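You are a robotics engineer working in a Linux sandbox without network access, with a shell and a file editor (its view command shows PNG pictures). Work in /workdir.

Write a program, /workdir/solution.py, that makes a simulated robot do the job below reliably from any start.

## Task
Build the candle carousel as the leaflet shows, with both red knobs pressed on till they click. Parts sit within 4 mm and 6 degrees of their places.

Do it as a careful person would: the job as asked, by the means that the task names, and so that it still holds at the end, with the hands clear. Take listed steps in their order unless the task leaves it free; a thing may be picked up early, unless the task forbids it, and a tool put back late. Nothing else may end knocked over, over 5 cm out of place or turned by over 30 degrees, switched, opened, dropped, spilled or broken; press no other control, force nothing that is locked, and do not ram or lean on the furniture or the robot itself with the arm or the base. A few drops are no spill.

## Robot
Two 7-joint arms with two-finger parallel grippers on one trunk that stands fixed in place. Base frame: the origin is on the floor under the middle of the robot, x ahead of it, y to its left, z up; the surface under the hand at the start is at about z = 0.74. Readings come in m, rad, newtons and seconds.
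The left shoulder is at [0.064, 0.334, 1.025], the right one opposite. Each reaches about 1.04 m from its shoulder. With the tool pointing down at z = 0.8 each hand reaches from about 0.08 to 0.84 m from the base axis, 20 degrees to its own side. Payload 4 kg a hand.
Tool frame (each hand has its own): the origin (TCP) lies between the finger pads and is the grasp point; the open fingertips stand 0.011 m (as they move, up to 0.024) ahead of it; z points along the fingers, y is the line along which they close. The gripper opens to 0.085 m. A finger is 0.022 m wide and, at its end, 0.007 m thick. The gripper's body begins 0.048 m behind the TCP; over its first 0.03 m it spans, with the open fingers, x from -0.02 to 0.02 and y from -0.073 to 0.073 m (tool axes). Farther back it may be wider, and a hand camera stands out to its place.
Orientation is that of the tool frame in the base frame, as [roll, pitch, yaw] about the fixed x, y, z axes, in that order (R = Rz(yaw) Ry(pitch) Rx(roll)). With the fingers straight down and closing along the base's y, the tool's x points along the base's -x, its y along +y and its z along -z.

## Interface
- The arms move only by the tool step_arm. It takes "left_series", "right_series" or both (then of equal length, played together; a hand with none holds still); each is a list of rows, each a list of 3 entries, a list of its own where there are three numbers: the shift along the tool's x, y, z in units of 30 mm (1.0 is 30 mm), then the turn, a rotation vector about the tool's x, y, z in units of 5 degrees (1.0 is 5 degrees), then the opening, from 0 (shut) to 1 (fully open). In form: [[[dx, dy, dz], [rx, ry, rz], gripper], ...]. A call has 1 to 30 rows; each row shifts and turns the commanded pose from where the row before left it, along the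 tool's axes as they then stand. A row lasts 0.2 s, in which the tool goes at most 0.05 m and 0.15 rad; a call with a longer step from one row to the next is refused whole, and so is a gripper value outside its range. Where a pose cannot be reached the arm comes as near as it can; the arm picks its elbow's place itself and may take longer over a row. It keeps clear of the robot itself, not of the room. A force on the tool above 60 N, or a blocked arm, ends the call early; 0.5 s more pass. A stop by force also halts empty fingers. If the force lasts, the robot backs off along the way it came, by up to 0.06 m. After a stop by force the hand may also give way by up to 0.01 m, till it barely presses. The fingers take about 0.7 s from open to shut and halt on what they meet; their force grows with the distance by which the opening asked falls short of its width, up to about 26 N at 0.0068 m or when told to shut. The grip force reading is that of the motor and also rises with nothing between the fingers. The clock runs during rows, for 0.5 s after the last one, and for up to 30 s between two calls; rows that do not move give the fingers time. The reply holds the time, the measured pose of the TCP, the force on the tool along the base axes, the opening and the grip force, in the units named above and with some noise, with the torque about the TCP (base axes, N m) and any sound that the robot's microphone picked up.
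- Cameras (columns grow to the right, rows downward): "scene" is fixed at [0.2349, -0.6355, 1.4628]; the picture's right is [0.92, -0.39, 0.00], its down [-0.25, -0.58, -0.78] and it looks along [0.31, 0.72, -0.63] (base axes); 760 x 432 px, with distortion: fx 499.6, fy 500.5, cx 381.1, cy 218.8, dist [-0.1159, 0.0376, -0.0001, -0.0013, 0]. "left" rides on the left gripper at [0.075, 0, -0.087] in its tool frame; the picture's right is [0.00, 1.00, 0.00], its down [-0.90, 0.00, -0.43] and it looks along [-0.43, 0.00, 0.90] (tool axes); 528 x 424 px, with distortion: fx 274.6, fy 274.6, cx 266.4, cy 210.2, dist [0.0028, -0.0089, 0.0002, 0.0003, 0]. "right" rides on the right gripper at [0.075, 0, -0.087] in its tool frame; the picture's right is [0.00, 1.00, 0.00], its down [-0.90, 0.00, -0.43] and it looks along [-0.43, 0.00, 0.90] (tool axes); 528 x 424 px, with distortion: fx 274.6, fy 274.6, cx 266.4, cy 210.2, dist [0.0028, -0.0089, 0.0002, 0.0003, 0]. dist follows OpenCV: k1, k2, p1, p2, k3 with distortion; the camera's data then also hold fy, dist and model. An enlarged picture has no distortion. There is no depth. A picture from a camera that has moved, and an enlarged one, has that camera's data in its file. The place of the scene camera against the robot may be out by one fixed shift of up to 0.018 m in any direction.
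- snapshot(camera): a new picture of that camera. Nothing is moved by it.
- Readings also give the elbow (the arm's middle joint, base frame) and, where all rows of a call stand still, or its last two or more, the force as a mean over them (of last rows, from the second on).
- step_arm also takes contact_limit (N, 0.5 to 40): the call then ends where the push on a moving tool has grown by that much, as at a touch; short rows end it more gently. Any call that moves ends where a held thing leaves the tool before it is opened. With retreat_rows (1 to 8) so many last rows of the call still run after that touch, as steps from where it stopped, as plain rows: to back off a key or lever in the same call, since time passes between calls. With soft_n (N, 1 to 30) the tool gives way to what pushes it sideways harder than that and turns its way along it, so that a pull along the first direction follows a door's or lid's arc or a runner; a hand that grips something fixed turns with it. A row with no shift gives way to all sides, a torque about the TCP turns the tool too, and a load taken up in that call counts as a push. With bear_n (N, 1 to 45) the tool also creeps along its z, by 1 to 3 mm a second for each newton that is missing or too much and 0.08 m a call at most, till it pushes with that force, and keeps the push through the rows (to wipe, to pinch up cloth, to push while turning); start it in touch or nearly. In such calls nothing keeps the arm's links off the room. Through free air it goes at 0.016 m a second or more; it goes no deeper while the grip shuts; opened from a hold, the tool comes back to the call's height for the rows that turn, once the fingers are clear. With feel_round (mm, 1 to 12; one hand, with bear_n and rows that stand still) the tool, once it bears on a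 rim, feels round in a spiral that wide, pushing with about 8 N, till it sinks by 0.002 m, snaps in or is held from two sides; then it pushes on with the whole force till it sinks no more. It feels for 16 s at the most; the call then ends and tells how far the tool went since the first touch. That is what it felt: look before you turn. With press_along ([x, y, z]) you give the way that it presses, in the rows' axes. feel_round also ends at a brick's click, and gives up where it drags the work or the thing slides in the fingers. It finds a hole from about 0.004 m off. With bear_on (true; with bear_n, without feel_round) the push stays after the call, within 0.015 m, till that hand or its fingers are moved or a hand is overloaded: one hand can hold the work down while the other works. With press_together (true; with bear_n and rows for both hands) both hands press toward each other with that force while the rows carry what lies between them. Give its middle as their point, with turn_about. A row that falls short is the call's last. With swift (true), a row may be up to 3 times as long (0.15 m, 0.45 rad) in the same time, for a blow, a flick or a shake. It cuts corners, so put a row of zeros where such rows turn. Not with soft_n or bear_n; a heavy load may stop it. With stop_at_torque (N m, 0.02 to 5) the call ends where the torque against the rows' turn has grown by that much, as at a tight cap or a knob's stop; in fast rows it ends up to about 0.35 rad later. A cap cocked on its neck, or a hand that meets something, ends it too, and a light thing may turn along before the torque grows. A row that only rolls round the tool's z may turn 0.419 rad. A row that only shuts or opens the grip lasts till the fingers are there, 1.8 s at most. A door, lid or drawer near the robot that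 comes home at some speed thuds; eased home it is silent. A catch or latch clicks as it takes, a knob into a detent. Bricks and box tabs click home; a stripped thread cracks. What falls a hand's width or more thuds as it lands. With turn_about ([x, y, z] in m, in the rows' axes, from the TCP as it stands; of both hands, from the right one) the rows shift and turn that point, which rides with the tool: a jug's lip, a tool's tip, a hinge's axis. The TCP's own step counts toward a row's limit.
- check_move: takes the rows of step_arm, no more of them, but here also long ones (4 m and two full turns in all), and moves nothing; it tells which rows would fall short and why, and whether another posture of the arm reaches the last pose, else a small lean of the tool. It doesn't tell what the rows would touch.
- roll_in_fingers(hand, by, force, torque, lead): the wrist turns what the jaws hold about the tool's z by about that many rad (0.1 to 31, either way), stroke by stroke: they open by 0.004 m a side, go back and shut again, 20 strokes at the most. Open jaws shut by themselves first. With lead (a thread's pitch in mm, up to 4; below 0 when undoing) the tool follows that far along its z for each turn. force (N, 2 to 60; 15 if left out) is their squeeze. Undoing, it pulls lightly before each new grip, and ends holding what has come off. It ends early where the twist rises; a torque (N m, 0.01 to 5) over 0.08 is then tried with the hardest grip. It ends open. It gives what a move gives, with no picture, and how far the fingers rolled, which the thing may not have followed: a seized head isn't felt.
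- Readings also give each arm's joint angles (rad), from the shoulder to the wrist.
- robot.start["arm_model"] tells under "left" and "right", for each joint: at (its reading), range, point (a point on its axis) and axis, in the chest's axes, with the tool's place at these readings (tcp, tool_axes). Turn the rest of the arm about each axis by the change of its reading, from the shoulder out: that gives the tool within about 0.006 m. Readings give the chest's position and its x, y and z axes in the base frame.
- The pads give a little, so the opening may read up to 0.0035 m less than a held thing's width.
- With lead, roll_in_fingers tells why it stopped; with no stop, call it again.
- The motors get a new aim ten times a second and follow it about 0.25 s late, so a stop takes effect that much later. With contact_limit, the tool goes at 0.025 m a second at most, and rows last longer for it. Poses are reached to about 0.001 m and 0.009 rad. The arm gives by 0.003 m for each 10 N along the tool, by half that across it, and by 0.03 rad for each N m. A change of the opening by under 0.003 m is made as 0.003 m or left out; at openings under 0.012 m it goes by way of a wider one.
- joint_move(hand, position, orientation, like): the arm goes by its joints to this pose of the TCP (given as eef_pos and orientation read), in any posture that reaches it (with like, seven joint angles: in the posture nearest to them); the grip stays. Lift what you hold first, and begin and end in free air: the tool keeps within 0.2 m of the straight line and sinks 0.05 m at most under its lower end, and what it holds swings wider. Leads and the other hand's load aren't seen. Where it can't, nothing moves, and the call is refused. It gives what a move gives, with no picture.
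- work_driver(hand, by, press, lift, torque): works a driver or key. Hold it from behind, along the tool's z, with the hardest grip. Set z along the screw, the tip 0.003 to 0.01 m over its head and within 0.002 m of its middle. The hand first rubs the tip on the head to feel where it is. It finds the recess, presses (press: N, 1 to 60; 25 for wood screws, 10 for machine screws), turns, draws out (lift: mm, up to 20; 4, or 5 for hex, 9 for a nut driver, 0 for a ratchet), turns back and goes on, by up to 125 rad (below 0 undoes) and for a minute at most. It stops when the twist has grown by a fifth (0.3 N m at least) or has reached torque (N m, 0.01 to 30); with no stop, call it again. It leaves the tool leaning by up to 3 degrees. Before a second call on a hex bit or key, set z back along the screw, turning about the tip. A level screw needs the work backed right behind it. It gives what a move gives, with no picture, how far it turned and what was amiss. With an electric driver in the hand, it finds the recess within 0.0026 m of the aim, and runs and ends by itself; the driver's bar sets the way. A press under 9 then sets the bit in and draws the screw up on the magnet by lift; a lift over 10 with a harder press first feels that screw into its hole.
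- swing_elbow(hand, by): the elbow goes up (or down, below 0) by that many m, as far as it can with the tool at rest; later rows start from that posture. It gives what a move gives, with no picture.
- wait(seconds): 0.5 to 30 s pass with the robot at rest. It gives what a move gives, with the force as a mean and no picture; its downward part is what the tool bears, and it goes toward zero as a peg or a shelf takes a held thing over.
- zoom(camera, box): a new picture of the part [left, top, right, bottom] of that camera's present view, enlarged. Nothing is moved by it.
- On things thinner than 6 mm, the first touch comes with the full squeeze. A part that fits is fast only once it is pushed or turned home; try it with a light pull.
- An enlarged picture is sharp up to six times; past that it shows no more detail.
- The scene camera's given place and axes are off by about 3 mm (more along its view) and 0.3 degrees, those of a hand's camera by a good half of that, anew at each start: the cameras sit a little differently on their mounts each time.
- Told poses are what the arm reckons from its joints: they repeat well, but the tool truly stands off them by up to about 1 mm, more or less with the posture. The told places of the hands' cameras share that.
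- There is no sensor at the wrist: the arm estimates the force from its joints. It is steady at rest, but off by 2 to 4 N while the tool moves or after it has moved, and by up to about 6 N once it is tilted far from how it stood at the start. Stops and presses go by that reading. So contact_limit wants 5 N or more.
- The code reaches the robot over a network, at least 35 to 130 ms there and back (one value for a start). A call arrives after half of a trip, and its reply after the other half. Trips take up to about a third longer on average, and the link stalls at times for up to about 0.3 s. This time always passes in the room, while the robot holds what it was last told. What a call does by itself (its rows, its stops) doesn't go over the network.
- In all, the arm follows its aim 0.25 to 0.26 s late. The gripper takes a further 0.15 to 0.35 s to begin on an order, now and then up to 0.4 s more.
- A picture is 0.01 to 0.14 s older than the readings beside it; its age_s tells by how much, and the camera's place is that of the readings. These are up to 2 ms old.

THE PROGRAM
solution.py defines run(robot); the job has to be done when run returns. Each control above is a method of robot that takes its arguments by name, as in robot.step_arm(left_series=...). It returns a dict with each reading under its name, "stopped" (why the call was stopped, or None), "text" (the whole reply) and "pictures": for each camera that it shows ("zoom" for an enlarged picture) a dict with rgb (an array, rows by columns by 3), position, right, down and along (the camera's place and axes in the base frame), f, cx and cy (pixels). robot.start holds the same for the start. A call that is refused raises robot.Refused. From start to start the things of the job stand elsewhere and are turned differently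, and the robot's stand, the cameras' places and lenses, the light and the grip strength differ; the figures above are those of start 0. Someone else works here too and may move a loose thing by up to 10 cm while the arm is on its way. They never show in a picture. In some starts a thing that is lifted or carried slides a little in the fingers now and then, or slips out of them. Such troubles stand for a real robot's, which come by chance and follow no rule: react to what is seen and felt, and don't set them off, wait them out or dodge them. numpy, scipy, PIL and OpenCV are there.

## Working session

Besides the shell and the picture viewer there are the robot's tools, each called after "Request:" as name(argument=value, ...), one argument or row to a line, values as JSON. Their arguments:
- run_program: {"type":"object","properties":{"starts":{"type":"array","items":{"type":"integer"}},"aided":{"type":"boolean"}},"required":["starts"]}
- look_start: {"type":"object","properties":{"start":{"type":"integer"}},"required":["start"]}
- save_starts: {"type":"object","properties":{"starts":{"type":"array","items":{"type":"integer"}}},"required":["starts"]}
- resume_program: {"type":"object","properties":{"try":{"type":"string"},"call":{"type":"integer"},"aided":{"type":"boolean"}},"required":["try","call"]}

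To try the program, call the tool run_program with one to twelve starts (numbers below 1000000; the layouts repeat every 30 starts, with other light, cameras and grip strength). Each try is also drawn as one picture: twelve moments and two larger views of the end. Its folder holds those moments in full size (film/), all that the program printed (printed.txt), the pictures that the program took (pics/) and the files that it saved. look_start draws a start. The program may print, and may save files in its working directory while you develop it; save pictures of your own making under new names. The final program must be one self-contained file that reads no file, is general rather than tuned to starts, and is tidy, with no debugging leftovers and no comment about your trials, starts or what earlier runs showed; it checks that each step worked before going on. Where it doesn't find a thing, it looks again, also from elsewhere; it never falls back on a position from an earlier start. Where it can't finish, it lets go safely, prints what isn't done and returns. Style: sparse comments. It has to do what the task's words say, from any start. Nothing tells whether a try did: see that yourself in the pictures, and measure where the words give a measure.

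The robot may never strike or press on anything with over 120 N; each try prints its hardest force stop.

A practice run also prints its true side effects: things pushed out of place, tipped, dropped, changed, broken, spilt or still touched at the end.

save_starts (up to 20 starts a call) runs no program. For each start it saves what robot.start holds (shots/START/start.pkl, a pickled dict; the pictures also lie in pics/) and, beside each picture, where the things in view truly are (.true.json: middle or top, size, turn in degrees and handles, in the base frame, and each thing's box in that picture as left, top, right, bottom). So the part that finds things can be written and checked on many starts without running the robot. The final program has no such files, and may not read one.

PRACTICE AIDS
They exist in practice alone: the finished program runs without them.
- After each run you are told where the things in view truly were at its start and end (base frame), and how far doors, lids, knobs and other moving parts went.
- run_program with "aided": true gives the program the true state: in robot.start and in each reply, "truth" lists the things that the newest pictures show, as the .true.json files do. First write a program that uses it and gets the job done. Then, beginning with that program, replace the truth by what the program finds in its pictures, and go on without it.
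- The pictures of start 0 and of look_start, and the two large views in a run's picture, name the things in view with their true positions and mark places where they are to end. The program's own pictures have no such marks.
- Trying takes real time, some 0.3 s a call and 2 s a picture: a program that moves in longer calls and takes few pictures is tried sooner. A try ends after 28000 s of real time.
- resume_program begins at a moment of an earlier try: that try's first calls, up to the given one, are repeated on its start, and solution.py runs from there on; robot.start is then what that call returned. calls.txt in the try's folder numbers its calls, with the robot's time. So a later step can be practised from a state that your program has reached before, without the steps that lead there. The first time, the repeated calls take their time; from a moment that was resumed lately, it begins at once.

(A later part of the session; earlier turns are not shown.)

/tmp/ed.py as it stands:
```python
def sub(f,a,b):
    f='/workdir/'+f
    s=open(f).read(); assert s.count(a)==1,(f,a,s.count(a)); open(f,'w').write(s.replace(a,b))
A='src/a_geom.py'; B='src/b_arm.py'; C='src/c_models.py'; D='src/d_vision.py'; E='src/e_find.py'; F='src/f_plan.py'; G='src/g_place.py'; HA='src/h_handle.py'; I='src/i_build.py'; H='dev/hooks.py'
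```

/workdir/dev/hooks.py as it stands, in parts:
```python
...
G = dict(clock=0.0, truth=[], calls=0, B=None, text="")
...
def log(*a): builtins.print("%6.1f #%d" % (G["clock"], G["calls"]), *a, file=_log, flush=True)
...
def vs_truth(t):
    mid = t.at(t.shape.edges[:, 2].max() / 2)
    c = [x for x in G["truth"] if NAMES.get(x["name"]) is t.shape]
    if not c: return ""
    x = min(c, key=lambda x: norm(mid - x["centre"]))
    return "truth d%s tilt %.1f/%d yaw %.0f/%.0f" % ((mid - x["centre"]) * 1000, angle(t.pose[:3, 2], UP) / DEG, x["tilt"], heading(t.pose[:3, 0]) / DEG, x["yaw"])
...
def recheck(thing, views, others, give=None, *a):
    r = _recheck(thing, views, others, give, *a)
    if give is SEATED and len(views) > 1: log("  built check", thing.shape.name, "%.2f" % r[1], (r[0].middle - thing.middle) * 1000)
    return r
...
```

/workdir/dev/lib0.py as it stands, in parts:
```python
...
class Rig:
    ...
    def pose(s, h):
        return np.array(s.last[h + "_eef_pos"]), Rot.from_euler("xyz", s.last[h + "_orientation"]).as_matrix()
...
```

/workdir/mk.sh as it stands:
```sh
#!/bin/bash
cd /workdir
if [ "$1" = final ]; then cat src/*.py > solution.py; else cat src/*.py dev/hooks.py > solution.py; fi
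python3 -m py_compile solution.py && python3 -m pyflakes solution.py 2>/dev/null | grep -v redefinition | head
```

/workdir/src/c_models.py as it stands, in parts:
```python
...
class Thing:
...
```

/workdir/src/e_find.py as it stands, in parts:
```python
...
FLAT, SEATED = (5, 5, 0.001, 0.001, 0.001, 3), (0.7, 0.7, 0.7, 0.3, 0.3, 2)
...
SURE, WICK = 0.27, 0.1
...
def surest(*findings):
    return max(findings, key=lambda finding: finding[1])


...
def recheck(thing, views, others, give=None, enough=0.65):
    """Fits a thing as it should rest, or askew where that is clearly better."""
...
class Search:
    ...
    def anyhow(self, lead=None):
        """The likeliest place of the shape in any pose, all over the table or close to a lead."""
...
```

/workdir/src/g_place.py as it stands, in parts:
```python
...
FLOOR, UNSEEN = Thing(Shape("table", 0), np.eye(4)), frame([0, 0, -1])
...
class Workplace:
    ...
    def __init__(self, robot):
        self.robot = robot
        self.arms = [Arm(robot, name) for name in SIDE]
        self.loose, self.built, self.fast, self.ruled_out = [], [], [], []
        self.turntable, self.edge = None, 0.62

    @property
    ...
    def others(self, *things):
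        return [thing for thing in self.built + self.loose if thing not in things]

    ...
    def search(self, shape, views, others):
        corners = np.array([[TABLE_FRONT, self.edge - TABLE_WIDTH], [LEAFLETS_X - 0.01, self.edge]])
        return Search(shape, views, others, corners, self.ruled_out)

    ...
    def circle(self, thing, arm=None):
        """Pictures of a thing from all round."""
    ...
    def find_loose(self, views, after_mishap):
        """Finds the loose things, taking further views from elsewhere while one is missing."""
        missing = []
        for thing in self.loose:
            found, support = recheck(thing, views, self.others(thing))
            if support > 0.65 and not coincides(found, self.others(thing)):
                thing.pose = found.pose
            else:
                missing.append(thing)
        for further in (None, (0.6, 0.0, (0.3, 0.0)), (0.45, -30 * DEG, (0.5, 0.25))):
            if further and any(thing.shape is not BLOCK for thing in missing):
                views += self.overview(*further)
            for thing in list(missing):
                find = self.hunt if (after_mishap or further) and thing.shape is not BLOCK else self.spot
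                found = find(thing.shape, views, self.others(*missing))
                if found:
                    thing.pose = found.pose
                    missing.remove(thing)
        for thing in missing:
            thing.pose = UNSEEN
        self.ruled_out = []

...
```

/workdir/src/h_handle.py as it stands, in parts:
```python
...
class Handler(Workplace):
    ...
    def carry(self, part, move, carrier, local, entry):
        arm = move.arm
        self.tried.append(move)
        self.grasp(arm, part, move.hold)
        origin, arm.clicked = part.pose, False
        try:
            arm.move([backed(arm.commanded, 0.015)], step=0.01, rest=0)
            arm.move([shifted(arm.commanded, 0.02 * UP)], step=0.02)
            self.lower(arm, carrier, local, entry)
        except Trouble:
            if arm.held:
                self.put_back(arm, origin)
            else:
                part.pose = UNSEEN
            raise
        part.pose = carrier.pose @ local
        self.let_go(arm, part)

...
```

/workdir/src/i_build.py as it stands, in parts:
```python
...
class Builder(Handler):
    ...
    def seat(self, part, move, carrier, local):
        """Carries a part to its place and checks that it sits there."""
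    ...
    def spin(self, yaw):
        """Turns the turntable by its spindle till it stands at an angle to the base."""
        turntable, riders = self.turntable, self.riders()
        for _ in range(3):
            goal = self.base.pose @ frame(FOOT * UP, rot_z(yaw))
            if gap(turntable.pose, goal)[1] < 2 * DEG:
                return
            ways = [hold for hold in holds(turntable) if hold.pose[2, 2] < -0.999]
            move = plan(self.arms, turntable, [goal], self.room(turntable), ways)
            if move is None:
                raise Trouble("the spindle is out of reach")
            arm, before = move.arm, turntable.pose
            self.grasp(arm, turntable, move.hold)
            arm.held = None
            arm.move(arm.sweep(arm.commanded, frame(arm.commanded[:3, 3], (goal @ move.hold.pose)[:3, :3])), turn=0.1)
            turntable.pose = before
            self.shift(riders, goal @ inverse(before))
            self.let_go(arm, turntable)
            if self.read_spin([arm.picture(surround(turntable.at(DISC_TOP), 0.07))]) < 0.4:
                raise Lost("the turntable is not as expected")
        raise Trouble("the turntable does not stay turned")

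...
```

```bash
cd /workdir && cat lg.sh; grep -n "DROP\|SURVEY\|locate\|LEAN\|WICK\|RELAY\|PRINT\|END\|survey bridge" runs/027_start62/log.txt | cut -c1-260; grep -n "DROP\|LEAN\|WICK\|RELAY\|PRINT\|END" runs/027_start64/log.txt runs/027_start66/log.txt | cut -c1-220
```

```text
#!/bin/bash
# lg.sh RUN [from-call] [to-call]
grep -v "joints allow" runs/$1/log.txt | grep -v "| stops so far: [0-9]*$" | grep -v "survey " | sed 's/np.float64(\([0-9.]*\))/\1/g; s/| carrier truth.*//; s/  */ /g' | awk -v a=${2:-0} -v b=${3:-99999} '{n=substr($2,2)+0; if ($2 !~ /^#/ || (n>=a && n<=b)) print}' | cut -c1-${W:-210}
1:   0.0 #0 DROPS ['bridge', 'knob']
10: 110.9 #51   survey bridge [504.9 357.8 740. ] tilt 0
17: 110.9 #51   SURVEY changed: [] views 18
140: 501.0 #263 PRINT the bridge has slipped out of the fingers; going at it again
142: 553.6 #297   locate bridge 13 sure 0.30 (array([675.5, 169.5, 748. ]), 'truth d[  39.5   30.5 -140. ] tilt 0.0/0 yaw 132/-90')
143: 607.6 #310   locate bridge 18 sure 0.31 (array([676.6, 168.5, 744. ]), 'truth d[  41.1   30.2 -143.9] tilt 15.4/0 yaw 131/-90')
161: 607.6 #310   survey bridge [677.8 170.3 736.3] tilt 15
164: 607.6 #310   SURVEY changed: [] views 71
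190: 607.6 #310 PRINT there is no way to take hold of the bridge; going at it again
209: 675.2 #339   survey bridge [676.5 166.8 735. ] tilt 17
212: 675.2 #339   SURVEY changed: [] views 84
238: 675.2 #339 PRINT there is no way to take hold of the bridge; going at it again
240: 736.1 #371   locate bridge 13 sure 0.30 (array([675.1, 170.8, 748. ]), 'truth d[  39.1   31.8 -140. ] tilt 0.0/0 yaw 133/-90')
241: 788.3 #384   locate bridge 18 sure 0.32 (array([676.6, 169.1, 744.1]), 'truth d[  41.1   30.8 -143.8] tilt 14.9/0 yaw 131/-90')
259: 788.3 #384   survey bridge [677.8 170.8 736.4] tilt 15
262: 788.3 #384   SURVEY changed: [('bridge', '[677.8 170.8 736.4] 15')] views 102
288: 788.3 #384 PRINT there is no way to take hold of the bridge; going at it again
307: 856.5 #416   survey bridge [677.7 167.7 736.8] tilt 15
310: 856.5 #416   SURVEY changed: [] views 115
336: 856.5 #416 PRINT Stopping: there is no way to take hold of the bridge. Not done: a fan is not in place; a bridge is not in place; a knob is not in place; a knob is not in place.
337: 870.0 #417 END cpu 193 rss 466
runs/027_start64/log.txt:1:   0.0 #0 DROPS ['snowman', 'tealight']
runs/027_start64/log.txt:52: 209.6 #102 PRINT the snowman has slipped out of the fingers; going at it again
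runs/027_start64/log.txt:81: 330.2 #159 PRINT the snowman has slipped out of the fingers; going at it again
runs/027_start64/log.txt:114: 471.0 #231 RELAY snowman True
runs/027_start64/log.txt:115: 471.0 #231 PRINT the snowman had to be righted; going at it again
runs/027_start64/log.txt:162: 661.7 #330   WICK truth d[-0.1 -1.   0. ] tilt 0.0/0 yaw -0/-43
runs/027_start64/log.txt:169: 675.3 #339 DROP near 66 mm, height 23
runs/027_start64/log.txt:174: 677.9 #340 PRINT the tealight has slipped out of the fingers; going at it again
runs/027_start64/log.txt:196: 808.0 #404   WICK 
runs/027_start64/log.txt:208: 842.1 #425 RELAY tealight True
runs/027_start64/log.txt:209: 842.1 #425 PRINT the tealight had to be righted; going at it again
runs/027_start64/log.txt:213: 872.6 #439   WICK truth d[-1.2  0.   2.3] tilt 89.9/90 yaw -90/90
runs/027_start64/log.txt:225: 901.6 #459 RELAY tealight True
runs/027_start64/log.txt:226: 901.6 #459 PRINT the tealight had to be righted; going at it again
runs/027_start64/log.txt:230: 932.9 #475   WICK truth d[-0.3 -0.8  0. ] tilt 0.0/0 yaw 120/-80
runs/027_start64/log.txt:244: 989.0 #511   WICK truth d[ 1.3 -1.5 -0. ] tilt 0.0/0 yaw -0/17
runs/027_start64/log.txt:251:1009.2 #522 DROP near 62 mm, height 21
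runs/027_start64/log.txt:256:1011.6 #523 PRINT the tealight has slipped out of the fingers; going at it again
runs/027_start64/log.txt:280:1146.2 #588   WICK truth d[ 0.7 -0.3 -0. ] tilt 0.0/0 yaw 0/18
runs/027_start64/log.txt:334:1338.3 #699   LEAN truth d[ 0.  -1.3 -0.3] tilt 0.0/0 yaw 0/-64
runs/027_start64/log.txt:352:1420.5 #750   LEAN truth d[ 0.  -0.8 -0.4] tilt 0.0/0 yaw 0/-6
runs/027_start64/log.txt:382:1527.9 #809 END cpu 171 rss 510
runs/027_start66/log.txt:1:   0.0 #0 DROPS ['bridge', 'knob']
runs/027_start66/log.txt:138: 489.5 #258 PRINT the bridge has slipped out of the fingers; going at it again
runs/027_start66/log.txt:179: 662.9 #342   LEAN truth d[-1.7 -4.2  0. ] tilt 0.0/0 yaw -0/-19
runs/027_start66/log.txt:190: 688.5 #354 PRINT the knob has slipped out of the fingers; going at it again
runs/027_start66/log.txt:217: 828.6 #421   LEAN truth d[-2.3 -3.9 -0.3] tilt 0.0/0 yaw 0/6
runs/027_start66/log.txt:235: 928.8 #476   LEAN truth d[-1.7 -2.8 -0.2] tilt 0.0/0 yaw -0/150
runs/027_start66/log.txt:246: 945.7 #486 PRINT the knob has slipped out of the fingers; going at it again
runs/027_start66/log.txt:273:1074.9 #553   LEAN truth d[-1.8 -2.9 -0.2] tilt 0.0/0 yaw -0/140
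runs/027_start66/log.txt:303:1178.7 #613 END cpu 156 rss 540
```

View /workdir/runs/027_start62/film.png

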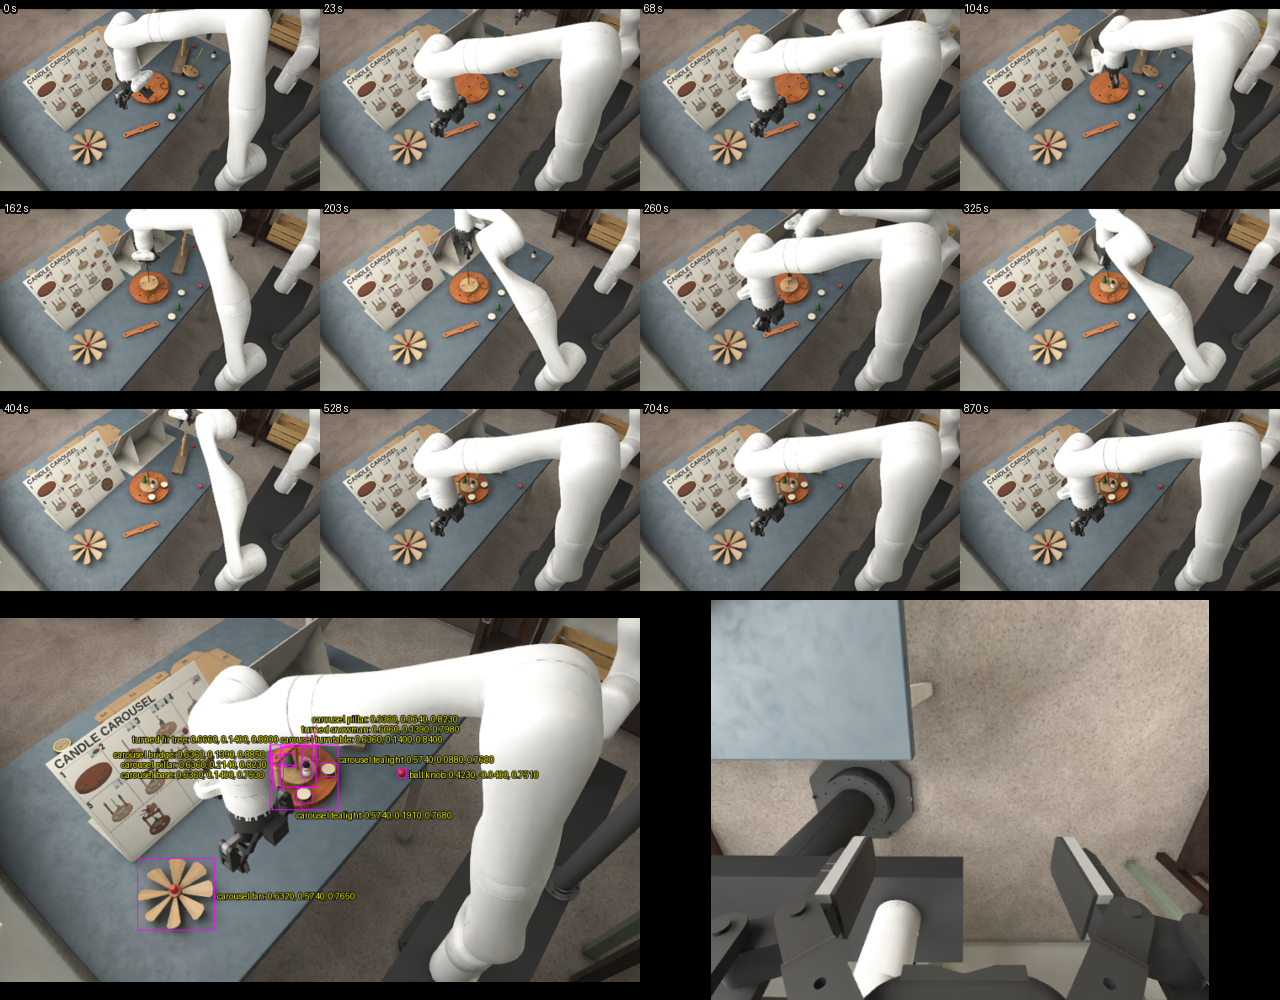

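```bash
cd /workdir && cp -r src /tmp/src_v21 && PYTHONPATH=/tmp python3 - <<'E'
from ed import *
sub(G,'''        self.turntable, self.edge = None, 0.62
''','''        self.turntable, self.edge, self.bound_for = None, 0.62, {}
''')
sub(G,'''        for _ in range(3):
            lead = self.search(shape, views, others).anyhow()[0]
            if lead is None:
                break
            found, sure = self.search(shape, views + self.circle(lead), others).anyhow(lead)
            if sure > SURE:
                return found
            self.ruled_out.append(lead)
        return None
''','''        best = None, SURE
        for _ in range(3):
            lead = self.search(shape, views, others).anyhow()[0]
            if lead is None:
                break
            best = surest(best, self.search(shape, views + self.circle(lead), others).anyhow(lead))
            if best[1] > 0.36:
                break
            self.ruled_out.append(lead)
        return best[0]
''')
sub(G,'''            found, support = recheck(thing, views, self.others(thing))
            if support > 0.65 and''','''            expected = Thing(thing.shape, self.bound_for.pop(thing, thing.pose))
            found, support = recheck(expected, views, self.others(thing))
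            if support > 0.65 and''')
sub(G,'''"""Finds the loose things, taking further views from elsewhere while one is missing."""''','''"""Finds the loose things, taking further views while one is missing. One that slipped may be in its seat."""''')
sub(HA,'''                part.pose = UNSEEN
            raise''','''                part.pose, self.bound_for[part] = UNSEEN, carrier.pose @ local
            raise''')
sub(H,'''    if give is SEATED and len(views) > 1:''','''    if len(views) > 1 and thing not in G["B"].built + G["B"].loose and thing.pose[2, 3] > 0.745 and sys._getframe(1).f_code.co_name == "find_loose" and not any(thing.pose is t.pose for t in G["B"].loose): log("  SEATCHECK", thing.shape.name, "%.2f" % r[1], vs_truth(r[0]))
    if give is SEATED and len(views) > 1:''')
E
./mk.sh; grep -h "locate" runs/02[3-7]*/log.txt | awk '{print $4,$5,$7}' | sort | awk '$2>13{printf "%s:%s ", $1,$3}'; echo; grep -h "locate" runs/027_start6[46]/log.txt | cut -c1-200
```

```text
bridge:0.76 bridge:0.78 bridge:0.78 bridge:0.31 bridge:0.32 bridge:0.41 bridge:0.50 fan:0.66 knob:0.71 knob:0.72 knob:0.59 knob:0.63 knob:0.67 knob:0.76 knob:0.85 knob:0.87 pillar:0.01 pillar:0.02 pillar:0.02 pillar:0.02 pillar:0.07 pillar:0.07 pillar:0.07 pillar:0.08 pillar:0.08 pillar:0.08 pillar:0.08 pillar:0.20 pillar:0.46 pillar:0.52 pillar:0.64 pillar:0.65 pillar:0.03 pillar:0.03 pillar:0.03 pillar:0.03 pillar:0.04 pillar:0.04 pillar:0.04 pillar:0.04 pillar:0.07 pillar:0.07 pillar:0.07 pillar:0.09 pillar:0.10 pillar:0.01 pillar:0.02 pillar:0.03 pillar:0.03 pillar:0.03 pillar:0.03 pillar:0.03 pillar:0.08 pillar:0.09 pillar:0.10 pillar:0.11 pillar:0.02 pillar:0.03 pillar:0.03 pillar:0.03 pillar:0.04 pillar:0.04 pillar:0.05 pillar:0.07 pillar:0.08 pillar:0.08 pillar:0.09 pillar:0.10 pillar:0.01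 pillar:0.01 pillar:0.01 pillar:0.01 pillar:0.01 pillar:0.02 pillar:0.02 pillar:0.03 pillar:0.07 pillar:0.08 pillar:0.08 pillar:0.13 snowman:0.64 snowman:0.66 snowman:0.29 snowman:0.30 snowman:0.31 snowman:0.35 snowman:0.36 snowman:0.52 snowman:0.53 snowman:0.57 tealight:0.62 tealight:0.69 tealight:0.70 tealight:0.64 tealight:0.66 tealight:0.67 tealight:0.69 tealight:0.70 tealight:0.71 tealight:0.74 tealight:0.80 tree:0.63 tree:0.64 tree:0.61 
 257.6 #133   locate snowman 13 sure 0.65 (array([ 505.9, -134.8,  752.1]), 'truth d[-0.1 -0.7 -0.7] tilt 94.5/95 yaw -9/-11')
 297.0 #146   locate snowman 17 sure 0.66 (array([ 506. , -134.8,  752.9]), 'truth d[-0.1 -0.7  0. ] tilt 95.1/95 yaw -9/-11')
 381.5 #193   locate snowman 13 sure 0.64 (array([ 504.4, -147.5,  752.3]), 'truth d[ 0.6 -0.5 -0.6] tilt 94.7/95 yaw 35/-4')
 423.0 #207   locate snowman 17 sure 0.64 (array([ 504.2, -147.6,  752.8]), 'truth d[ 0.4 -0.6 -0.1] tilt 95.2/95 yaw 168/-4')
 729.0 #373   locate tealight 13 sure 0.69 (array([545.3, 222.5, 754.3]), '')
 769.9 #388   locate tealight 18 sure 0.64 (array([545.4, 222.5, 754.5]), '')
1069.3 #559   locate tealight 13 sure 0.64 (array([502.7,  35.9, 755.1]), 'truth d[ 1.2  0.5 -0.9] tilt 5.4/0 yaw -84/18')
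1109.0 #573   locate tealight 18 sure 0.66 (array([502.7,  35.7, 756. ]), 'truth d[ 0.7 -0.3 -0. ] tilt 0.0/0 yaw 0/18')
 541.5 #291   locate bridge 13 sure 0.76 (array([463.5, 335.3, 748. ]), 'truth d[-2.5 -3.7  0. ] tilt 0.0/0 yaw 91/92')
 586.5 #303   locate bridge 17 sure 0.76 (array([463.9, 335. , 748. ]), 'truth d[-2.1 -4.   0. ] tilt 0.0/0 yaw 92/92')
 740.1 #387   locate knob 13 sure 0.75 (array([524.7,  14.2, 770.9]), 'truth d[-2.3 -3.8 -0.5] tilt 2.5/0 yaw -72/6')
 782.6 #403   locate knob 19 sure 0.76 (array([524.7,  14.3, 771. ]), 'truth d[-2.3 -3.8 -0.4] tilt 3.5/0 yaw -72/6')
 991.4 #517   locate knob 13 sure 0.79 (array([ 581.4, -315.5,  751. ]), 'truth d[-1.6 -2.5 -0.4] tilt 0.0/0 yaw 0/140')
1033.3 #535   locate knob 19 sure 0.87 (array([ 581.3, -315.9,  751. ]), 'truth d[-1.7 -2.9 -0.4] tilt 0.0/0 yaw -0/140')
```

Request:
run_program(
  starts=[62,68,70,72],
  aided=true,
)

```text
start 62: the program ran to its end; ended at 1575 s after 844 calls; force stops 0; side effects: none; picture: runs/028_start62/film.png
truly, at the start (base frame, m): carousel base middle [0.636, 0.139, 0.753], turned -90.0 degrees; carousel turntable middle [0.512, -0.109, 0.827], turned 104.0 degrees; turned fir tree middle [0.436, 0.154, 0.771], turned -88.0 degrees; turned snowman middle [0.482, -0.279, 0.769], turned 98.0 degrees; carousel pillar middle [0.633, -0.164, 0.825], turned -67.0 degrees; carousel pillar middle [0.656, -0.219, 0.825], turned -67.0 degrees; carousel bridge middle [0.505, 0.355, 0.745], turned -119.0 degrees; carousel fan middle [0.632, 0.574, 0.765], turned -90.0 degrees; carousel tealight middle [0.479, 0.063, 0.748], turned -24.0 degrees; carousel tealight middle [0.432, 0.211, 0.748], turned -62.0 degrees; ball knob middle [0.423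, -0.04, 0.751], turned 169.0 degrees; ball knob middle [0.631, -0.29, 0.751], turned -87.0 degrees; spindle block middle [0.621, -0.136, 0.751], turned -67.0 degrees; carousel leaflet middle [0.879, 0.38, 0.873], turned -90.0 degrees
truly, at the end (base frame, m): carousel base middle [0.636, 0.139, 0.753], turned -90.0 degrees; carousel turntable middle [0.636, 0.14, 0.84], turned 89.0 degrees; turned fir tree middle [0.667, 0.139, 0.8], turned -162.0 degrees; turned snowman middle [0.606, 0.14, 0.798], turned -90.0 degrees; carousel pillar middle [0.636, 0.214, 0.823], turned -19.0 degrees; carousel pillar middle [0.636, 0.064, 0.823], turned -41.0 degrees; carousel bridge middle [0.636, 0.139, 0.885], turned -90.0 degrees; carousel fan middle [0.636, 0.139, 0.939], turned -134.0 degrees; carousel tealight middle [0.574, 0.087, 0.768], turned -7.0 degrees; carousel tealight middle [0.574, 0.191, 0.768], turned -63.0 degrees; ball knob middle [0.636, 0.214, 0.901], turned -166.0 degrees; ball knob middle [0.636, 0.064, 0.901], turned -160.0 degrees
truly, parts that move: brown pizza box right lid wing turns from 90 (shut) to 0 (open) degrees: 0 at the start, 0 to 0 on the way, 0 at the end
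the snowman does not sit right; going at it again
the bridge has slipped out of the fingers; going at it again
the knob has slipped out of the fingers; going at it again
the knob has slipped out of the fingers; going at it again
the knob had to be righted; going at it again
the knob had to be righted; going at it again
the knob has slipped out of the fingers; going at it again
the fan has slipped out of the fingers; going at it again

start 68: the program ran to its end; ended at 1242 s after 675 calls; force stops 0; side effects: none; picture: runs/028_start68/film.png
truly, at the start (base frame, m): carousel base middle [0.635, 0.1, 0.753], turned -90.0 degrees; carousel turntable middle [0.477, -0.345, 0.832], turned 159.0 degrees; turned fir tree middle [0.645, -0.387, 0.771], turned 77.0 degrees; turned snowman middle [0.41, -0.027, 0.769], turned 53.0 degrees; carousel pillar middle [0.688, -0.189, 0.825], turned -89.0 degrees; carousel pillar middle [0.688, -0.249, 0.825], turned -89.0 degrees; carousel bridge middle [0.577, 0.506, 0.745], turned 27.0 degrees; carousel fan middle [0.633, 0.338, 0.765], turned -84.0 degrees; carousel tealight middle [0.542, -0.124, 0.748], turned -38.0 degrees; carousel tealight middle [0.483, 0.089, 0.748], turned 171.0 degrees; ball knob middle [0.452, -0.103, 0.751], turned 20.0 degrees; ball knob middle [0.603, -0.105, 0.751], turned 130.0 degrees; spindle block middle [0.687, -0.159, 0.751], turned -89.0 degrees
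truly, at the end (base frame, m): carousel base middle [0.635, 0.1, 0.753], turned -90.0 degrees; carousel turntable middle [0.635, 0.1, 0.84], turned -90.0 degrees; turned snowman middle [0.605, 0.1, 0.798], turned -90.0 degrees; carousel pillar middle [0.635, 0.175, 0.823], turned -89.0 degrees; carousel pillar middle [0.635, 0.025, 0.823], turned -60.0 degrees; carousel bridge middle [0.635, 0.1, 0.885], turned -90.0 degrees; carousel fan middle [0.635, 0.1, 0.939], turned -89.0 degrees; carousel tealight middle [0.573, 0.048, 0.768], turned -25.0 degrees; carousel tealight middle [0.573, 0.151, 0.768], turned 150.0 degrees; ball knob middle [0.635, 0.175, 0.901], turned 44.0 degrees; ball knob middle [0.635, 0.025, 0.901], turned 135.0 degrees
truly, parts that move: brown pizza box right back ear turns from 90 (shut) to 0 (open) degrees: 0 at the start, 0 to 0 on the way, 0 at the end; brown pizza box right lid wing turns from 90 (shut) to 0 (open) degrees: 0 at the start, 0 to 0 on the way, 0 at the end
the snowman has slipped out of the fingers; going at it again
the snowman had to be righted; going at it again
the tealight has slipped out of the fingers; going at it again
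the tealight has slipped out of the fingers; going at it again

start 70: the program ran to its end; ended at 1414 s after 679 calls; force stops 0; side effects: none; picture: runs/028_start70/film.png
truly, at the start (base frame, m): carousel base middle [0.634, 0.049, 0.753], turned -88.0 degrees; carousel turntable middle [0.578, -0.163, 0.828], turned 151.0 degrees; turned fir tree middle [0.432, 0.005, 0.771], turned 177.0 degrees; turned snowman middle [0.494, -0.391, 0.769], turned -98.0 degrees; carousel pillar middle [0.663, -0.249, 0.825], turned -84.0 degrees; carousel pillar middle [0.67, -0.309, 0.825], turned -84.0 degrees; carousel bridge middle [0.504, 0.422, 0.745], turned -64.0 degrees; carousel fan middle [0.659, 0.386, 0.765], turned -90.0 degrees; carousel tealight middle [0.573, 0.229, 0.748], turned 57.0 degrees; carousel tealight middle [0.549, -0.271, 0.748], turned -142.0 degrees; ball knob middle [0.46, -0.312, 0.751], turned -23.0 degrees; ball knob middle [0.582, -0.402, 0.751], turned -121.0 degrees; spindle block middle [0.66, -0.219, 0.751], turned -84.0 degrees; box leaflet middle [0.861, -0.18, 0.873], turned 90.0 degrees
truly, at the end (base frame, m): carousel base middle [0.634, 0.049, 0.753], turned -88.0 degrees; carousel turntable middle [0.634, 0.049, 0.84], turned -88.0 degrees; turned fir tree middle [0.665, 0.05, 0.8], turned -122.0 degrees; turned snowman middle [0.604, 0.048, 0.798], turned -88.0 degrees; carousel pillar middle [0.631, 0.124, 0.823], turned -48.0 degrees; carousel pillar middle [0.637, -0.026, 0.823], turned -56.0 degrees; carousel bridge middle [0.634, 0.049, 0.885], turned -88.0 degrees; carousel fan middle [0.659, 0.386, 0.765], turned -90.0 degrees; carousel tealight middle [0.571, 0.098, 0.768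], turned 45.0 degrees; carousel tealight middle [0.574, -0.005, 0.768], turned -110.0 degrees; ball knob middle [0.631, 0.124, 0.901], turned 69.0 degrees; ball knob middle [0.742, 0.0, 0.751], turned -164.0 degrees; spindle block middle [0.66, -0.219, 0.751], turned -84.0 degrees
the bridge has slipped out of the fingers; going at it again
the knob has slipped out of the fingers; going at it again
the knob has slipped out of the fingers; going at it again
there is no way to take hold of the knob; going at it again
there is no way to take hold of the knob; going at it again
there is no way to take hold of the knob; going at it again
Stopping: there is no way to take hold of the knob. Not done: a fan is not in place; a knob is not in place.

start 72: the program ran to its end; ended at 1004 s after 566 calls; force stops 0; side effects: none; picture: runs/028_start72/film.png
truly, at the start (base frame, m): carousel base middle [0.635, 0.05, 0.753], turned -90.0 degrees; carousel turntable middle [0.509, -0.415, 0.832], turned 62.0 degrees; turned fir tree middle [0.588, -0.147, 0.771], turned -87.0 degrees; turned snowman middle [0.483, -0.267, 0.769], turned -31.0 degrees; carousel pillar middle [0.678, -0.241, 0.825], turned -84.0 degrees; carousel pillar middle [0.685, -0.3, 0.825], turned -84.0 degrees; carousel bridge middle [0.461, 0.304, 0.745], turned 116.0 degrees; carousel fan middle [0.647, 0.414, 0.765], turned 120.0 degrees; carousel tealight middle [0.439, 0.019, 0.748], turned 163.0 degrees; carousel tealight middle [0.675, 0.198, 0.748], turned -75.0 degrees; ball knob middle [0.495, -0.046, 0.751], turned -118.0 degrees; ball knob middle [0.546, -0.1, 0.751], turned -120.0 degrees; spindle block middle [0.675, -0.211, 0.751], turned -84.0 degrees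; carousel leaflet middle [0.879, 0.291, 0.873], turned -89.0 degrees
truly, at the end (base frame, m): carousel base middle [0.635, 0.05, 0.753], turned -90.0 degrees; carousel turntable middle [0.635, 0.05, 0.84], turned 91.0 degrees; turned fir tree middle [0.666, 0.051, 0.8], turned -147.0 degrees; turned snowman middle [0.605, 0.049, 0.798], turned -89.0 degrees; carousel pillar middle [0.636, 0.125, 0.823], turned -56.0 degrees; carousel pillar middle [0.635, -0.024, 0.823], turned -56.0 degrees; carousel bridge middle [0.635, 0.051, 0.885], turned 90.0 degrees; carousel fan middle [0.635, 0.05, 0.939], turned 90.0 degrees; carousel tealight middle [0.573, -0.001, 0.768], turned 178.0 degrees; carousel tealight middle [0.574, 0.103, 0.768], turned -89.0 degrees; ball knob middle [0.636, 0.125, 0.901], turned -150.0 degrees; ball knob middle [0.635, -0.024, 0.901], turned -160.0 degrees; spindle block middle [0.675, -0.211, 0.751], turned -84.0 degrees
truly, parts that move: brown pizza box right back ear turns from 90 (shut) to 0 (open) degrees: 0 at the start, 0 to 0 on the way, 0 at the end; brown pizza box right side turns from 90 (shut) to 0 (open) degrees: 0 at the start, 0 to 0 on the way, 0 at the end; brown pizza box right lid wing turns from 90 (shut) to 0 (open) degrees: 0 at the start, 0 to 0 on the way, 0 at the end
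the bridge has slipped out of the fingers; going at it again
the knob has slipped out of the fingers; going at it again
the knob has slipped out of the fingers; going at it again
```

```bash
cd /workdir; W=230 ./lg.sh 028_start62 0 175 | tail -n +18; grep -n "DROP\|SEATCHECK\|LEAN\|WICK\|RELAY\|PRINT\|END" runs/028_start62/log.txt runs/028_start70/log.txt | cut -c1-200
```

```text
 171.0 #73 SEATED turntable
 177.1 #77 confirm turntable 0.98 moved [ 0.2 -0.2 -0.2] 0.3 deg truth d[-0.5 3. -1.1] tilt 0.1/0 yaw -30/150
 188.6 #82 confirm snowman 0.86 moved [0.1 0.1 0. ] 0.0 deg truth d[-1.5 2.9 0. ] tilt 0.0/0 yaw 0/98
 188.6 #82 nose truth d[-1.5 2.9 0. ] tilt 0.0/0 yaw 98/98
 188.6 #82 plan snowman right tilt -0 cost 0.00 goal 0 w27 cpu 0.0
 188.6 #82 plan snowman right tilt 35 cost 0.62 goal 4 w27 cpu 2.0
 188.6 #82 plan turntable left tilt -0 cost 0.08 goal 0 w6 cpu 0.0
 205.6 #88 creep False off [ 0.2 0.5 -0.4] dF [-0.5 0.2 0. ]
 206.7 #89 creep False off [ 0. 0.3 -0.7] dF [-0.5 1. -1. ]
 207.9 #90 jaws 0.0 -> 6.0 grip 33.3 dF [ 0.5 -0.4 0.4]
 212.7 #92 jaws 28.0 -> 28.0 grip 0.1 dF [ 0.1 -0.1 0. ]
 215.9 #95 read_spin 0.97 truth d[-1.8 3.2 -1. ] tilt 0.0/0 yaw 29/-151
 215.9 #95 SPUN 120 truth d[-1.8 3.2 -1. ] tilt 0.0/0 yaw 29/-151
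 225.7 #100 confirm snowman 0.93 moved [-0.5 0.1 0. ] 0.0 deg truth d[-2. 2.9 0. ] tilt 0.0/0 yaw 98/98
 229.9 #102 creep False off [ 0.1 0.3 -0.5] dF [ 2.3 -0.6 1.6]
 231.1 #103 creep False off [ 0.2 0.4 -0.2] dF [-0.3 0.7 -1.2]
 232.5 #104 jaws 0.0 -> 26.8 grip 34.6 dF [-0.1 -0.1 1. ]
 241.4 #109 measure snowman [0.88, 0.89, 0.86, 0.88] in hand [-0.3 -0.7 -0.4] [ 0.4 -0. -0.3] carrier [-0. -0.4 -0.1] 0.0 off seat [ 1.2 0.1 28.4] truth d[-2.4 2.6 -0.2] tilt 0.5/1 yaw 29/46 
 243.0 #111 measure snowman [0.9, 0.89, 0.85, 0.86] in hand [ 0. -0.2 -0.2] [ 0. -0.1 -0. ] carrier [-0. 0.2 0.1] 0.1 off seat [-0.1 -0. 12.7] truth d[-1.4 1.8 0.2] tilt 0.1/1 yaw 29/46 
 246.1 #113 creep False off [0.2 0.2 0.5] dF [ 0.2 -1. 1.8]
 247.3 #114 jaws 40.0 -> 40.4 grip 0.1 dF [ 0.1 0.1 -0.6]
 250.5 #117 confirm snowman 0.91 moved [0. 0. 0.2] 0.3 deg truth d[-2.3 2.7 -0.3] tilt 0.4/0 yaw 29/46
 258.4 #121 confirm snowman 0.86 moved [ 0.3 -0.5 -0. ] 0.0 deg truth d[-2. 2.2 -0.3] tilt 0.4/0 yaw 29/46
 258.4 #121 nose truth d[-2. 2.2 -0.3] tilt 0.4/0 yaw 45/46
 258.4 #121 ! seat the snowman does not sit right 
 258.4 #121 PRINT the snowman does not sit right; going at it again
 267.5 #125 STRAIGHTENED right [ 1. 0.9 0.6 0.9 -0.2 1.1 -0.6] [ 0. 0.2 0. 1.5 -0. 1.4 0. ]
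 272.4 #128 confirm turntable 0.99 moved [ 0.5 -0.7 -0.2] 0.2 deg truth d[-1.4 2.3 -1.2] tilt 0.0/0 yaw 29/-151
 277.0 #132 confirm snowman 0.85 moved [0. 0.1 0. ] 0.0 deg truth d[-2. 2.3 -0.3] tilt 0.4/0 yaw 45/46
 277.0 #132 nose truth d[-2. 2.3 -0.3] tilt 0.4/0 yaw 46/46
 277.0 #132 plan snowman right tilt 35 cost 0.31 goal 0 w27 cpu 0.2
 277.0 #132 plan snowman right tilt -45 cost 1.05 goal 0 w27 cpu 0.4
 277.0 #132 SPUN 119 truth d[-2. 2.9 -0.9] tilt 0.0/0 yaw 29/-151
 284.6 #136 confirm snowman 0.85 moved [0.4 0.6 0. ] 0.0 deg truth d[-1.5 2.9 -0.3] tilt 0.4/0 yaw 46/46
 289.1 #138 creep False off [-0.2 0.2 -0.4] dF [0.8 1.2 0. ]
 290.5 #139 creep False off [ 0.2 -0. 0.4] dF [-0.9 -0.1 -0.1]
 291.6 #140 jaws 0.0 -> 26.8 grip 35.2 dF [0.4 0. 0.3]
 297.4 #145 measure snowman [0.84, 0.83, 0.98, 0.98] in hand [ 0.5 0.8 -0.4] [ 1.5 -0.2 1.5] carrier [ 0.7 -0.2 0.1] 0.5 off seat [-0.7 -0.5 29.4] truth d[-1.1 2.1 0.1] tilt 2.1/2 yaw 29/30 
 299.1 #147 measure snowman [0.83, 0.83, 0.98, 0.97] in hand [ 0.3 -0.1 0.3] [0.1 0.1 0.1] carrier [-0.1 0.1 -0.1] 0.0 off seat [ 0.1 0.6 14. ] truth d[-1.5 2.3 -0.4] tilt 0.2/0 yaw 29/30 
 302.3 #149 creep False off [ 0.2 0.4 -0. ] dF [-0.5 1.2 -0.7]
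 303.5 #150 jaws 40.0 -> 40.0 grip 0.1 dF [ 0.2 -0.4 0. ]
 306.7 #153 confirm snowman 0.87 moved [0.6 0.1 0.1] 0.1 deg truth d[-1. 2.9 -0.2] tilt 0.1/0 yaw 30/31
 315.6 #157 STRAIGHTENED right [ 0. 1.1 -0.8 1.1 -0. 0.7 1.3] [-0. 0.2 -0. 1.5 0. 1.4 0. ]
 320.6 #160 confirm snowman 0.86 moved [-0. -0.4 0. ] 0.0 deg truth d[-1. 2.5 -0.2] tilt 0.1/0 yaw 30/31
 320.6 #160 nose truth d[-1. 2.5 -0.2] tilt 0.1/0 yaw 30/31
 320.6 #160 SEATED snowman
 320.6 #160 plan tree right tilt -0 cost 0.00 goal 0 w24 cpu 0.0
 320.6 #160 plan tree left tilt 35 cost 0.35 goal 1 w24 cpu 2.7
 320.6 #160 SPUN 120 truth d[-1.5 2.9 -0.9] tilt 0.1/0 yaw 30/-150
 334.4 #165 confirm tree 0.96 moved [-0.9 -0.9 -0. ] 0.0 deg truth d[-2.5 2.3 -0. ] tilt 0.0/0 yaw -0/-88
 338.4 #167 creep False off [-0.5 0.5 0.1] dF [0.4 1.6 0.7]
 339.8 #168 creep False off [-0.2 0.5 -0.1] dF [-0.9 -1.1 0.7]
 341.2 #169 jaws 0.0 -> 23.6 grip 34.8 dF [-0.1 -0.1 0.2]
 347.8 #174 measure tree [0.92, 0.93, 0.81, 0.88] in hand [-0.4 0.4 0. ] [-0.2 -0.8 0.2] carrier [-0.2 -0.5 -0.1] -0.1 off seat [ 1.2 0.2 28.7] truth d[-1.4 2. 0.2] tilt 0.8/0 yaw 45/-43 
runs/028_start62/log.txt:1:   0.0 #0 DROPS ['bridge', 'knob']
runs/028_start62/log.txt:56: 258.4 #121 PRINT the snowman does not sit right; going at it again
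runs/028_start62/log.txt:98: 405.6 #206   WICK truth d[-0.3  3.3 -0. ] tilt 0.0/0 yaw 0/-62
runs/028_start62/log.txt:112: 461.9 #242   WICK truth d[-0.9  2.7  0. ] tilt 0.0/0 yaw 0/-24
runs/028_start62/log.txt:163: 598.1 #324 PRINT the bridge has slipped out of the fingers; going at it again
runs/028_start62/log.txt:165: 651.1 #359   SEATCHECK bridge 0.86 truth d[-1.9  3.1 -0.3] tilt 0.0/0 yaw 90/-90
runs/028_start62/log.txt:190: 694.3 #379   LEAN truth d[-1.1  2.1 -0.6] tilt 0.0/0 yaw -0/-87
runs/028_start62/log.txt:199: 711.1 #388 PRINT the knob has slipped out of the fingers; going at it again
runs/028_start62/log.txt:201: 757.2 #418   SEATCHECK knob 0.30 truth d[209.5 108.6 149.7] tilt 0.0/0 yaw 45/169
runs/028_start62/log.txt:227: 840.3 #456   LEAN truth d[-1.5  2.6 -0.6] tilt 0.0/0 yaw -0/-89
runs/028_start62/log.txt:236: 860.6 #466 PRINT the knob has slipped out of the fingers; going at it again
runs/028_start62/log.txt:238: 908.7 #498   SEATCHECK knob 0.56 truth d[212.4 106.4 140. ] tilt 49.0/0 yaw 10/169
runs/028_start62/log.txt:264: 993.1 #534   LEAN truth d[-1.3  2.6  0.3] tilt 127.0/126 yaw -20/-154
runs/028_start62/log.txt:276:1027.3 #555 RELAY knob True
runs/028_start62/log.txt:277:1027.3 #555 PRINT the knob had to be righted; going at it again
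runs/028_start62/log.txt:280:1052.2 #569   LEAN truth d[-1.5  2.3 -0.1] tilt 89.6/90 yaw 54/153
runs/028_start62/log.txt:292:1087.7 #591 RELAY knob True
runs/028_start62/log.txt:293:1087.7 #591 PRINT the knob had to be righted; going at it again
runs/028_start62/log.txt:296:1119.4 #607   LEAN truth d[-1.7  2.9 -0.5] tilt 0.0/0 yaw -0/167
runs/028_start62/log.txt:315:1209.4 #659   LEAN truth d[-1.6  3.  -0.8] tilt 0.0/0 yaw -0/169
runs/028_start62/log.txt:324:1229.2 #669 PRINT the knob has slipped out of the fingers; going at it again
runs/028_start62/log.txt:326:1281.8 #704   SEATCHECK knob 0.32 truth d[ -4.6 149.9   2.7] tilt 11.3/0 yaw 30/-160
runs/028_start62/log.txt:354:1354.0 #732   LEAN truth d[-1.4  2.7 -0.5] tilt 0.0/0 yaw -0/164
runs/028_start62/log.txt:381:1426.8 #775 PRINT the fan has slipped out of the fingers; going at it again
runs/028_start62/log.txt:383:1478.4 #808   SEATCHECK fan 0.10 truth d[  60.4 -374.2  173. ] tilt 0.0/0 yaw -43/-94
runs/028_start62/log.txt:421:1574.6 #844 END cpu 195 rss 524
runs/028_start70/log.txt:1:   0.0 #0 DROPS ['bridge', 'knob']
runs/028_start70/log.txt:133: 481.0 #250 PRINT the bridge has slipped out of the fingers; going at it again
runs/028_start70/log.txt:135: 532.1 #284   SEATCHECK bridge 0.21 
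runs/028_start70/log.txt:175: 645.7 #333   LEAN truth d[ 0.3  2.1 -0.7] tilt 0.0/0 yaw -0/-23
runs/028_start70/log.txt:182: 667.2 #344 DROP near 1 mm, height 32
runs/028_start70/log.txt:187: 668.8 #345 PRINT the knob has slipped out of the fingers; going at it again
runs/028_start70/log.txt:189: 718.1 #376   SEATCHECK knob 0.39 truth d[123.9 328.8 143.2] tilt 36.6/0 yaw 45/38
runs/028_start70/log.txt:217: 792.4 #409   LEAN truth d[ 0.5  2.3 -0.9] tilt 0.0/0 yaw -0/38
runs/028_start70/log.txt:235: 887.5 #467   LEAN truth d[ 0.4  2.  -0.6] tilt 0.0/0 yaw 0/-121
runs/028_start70/log.txt:242: 901.9 #476 DROP near 63 mm, height 11
runs/028_start70/log.txt:247: 906.3 #477 PRINT the knob has slipped out of the fingers; going at it again
runs/028_start70/log.txt:249: 952.7 #510   SEATCHECK knob 0.28 truth d[   3.4 -140.3    0. ] tilt 0.0/0 yaw 32/69
runs/028_start70/log.txt:277:1037.0 #539   LEAN truth d[0.3 2.5 0.3] tilt 90.6/90 yaw 106/-164
runs/028_start70/log.txt:305:1037.0 #539 PRINT there is no way to take hold of the knob; going at it again
runs/028_start70/log.txt:332:1159.8 #591   LEAN truth d[0.3 2.5 0.1] tilt 89.8/90 yaw -74/-164
runs/028_start70/log.txt:360:1159.8 #591 PRINT there is no way to take hold of the knob; going at it again
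runs/028_start70/log.txt:386:1269.8 #634   LEAN truth d[ 0.3  2.4 -0.4] tilt 89.6/90 yaw -74/-164
runs/028_start70/log.txt:414:1269.8 #634 PRINT there is no way to take hold of the knob; going at it again
runs/028_start70/log.txt:440:1379.1 #677   LEAN truth d[ 0.3  2.5 -0. ] tilt 90.6/90 yaw 106/-164
runs/028_start70/log.txt:468:1379.1 #677 PRINT Stopping: there is no way to take hold of the knob. Not done: a fan is not in place; a knob is not in place.
runs/028_start70/log.txt:469:1413.6 #679 END cpu 345 rss 508
```

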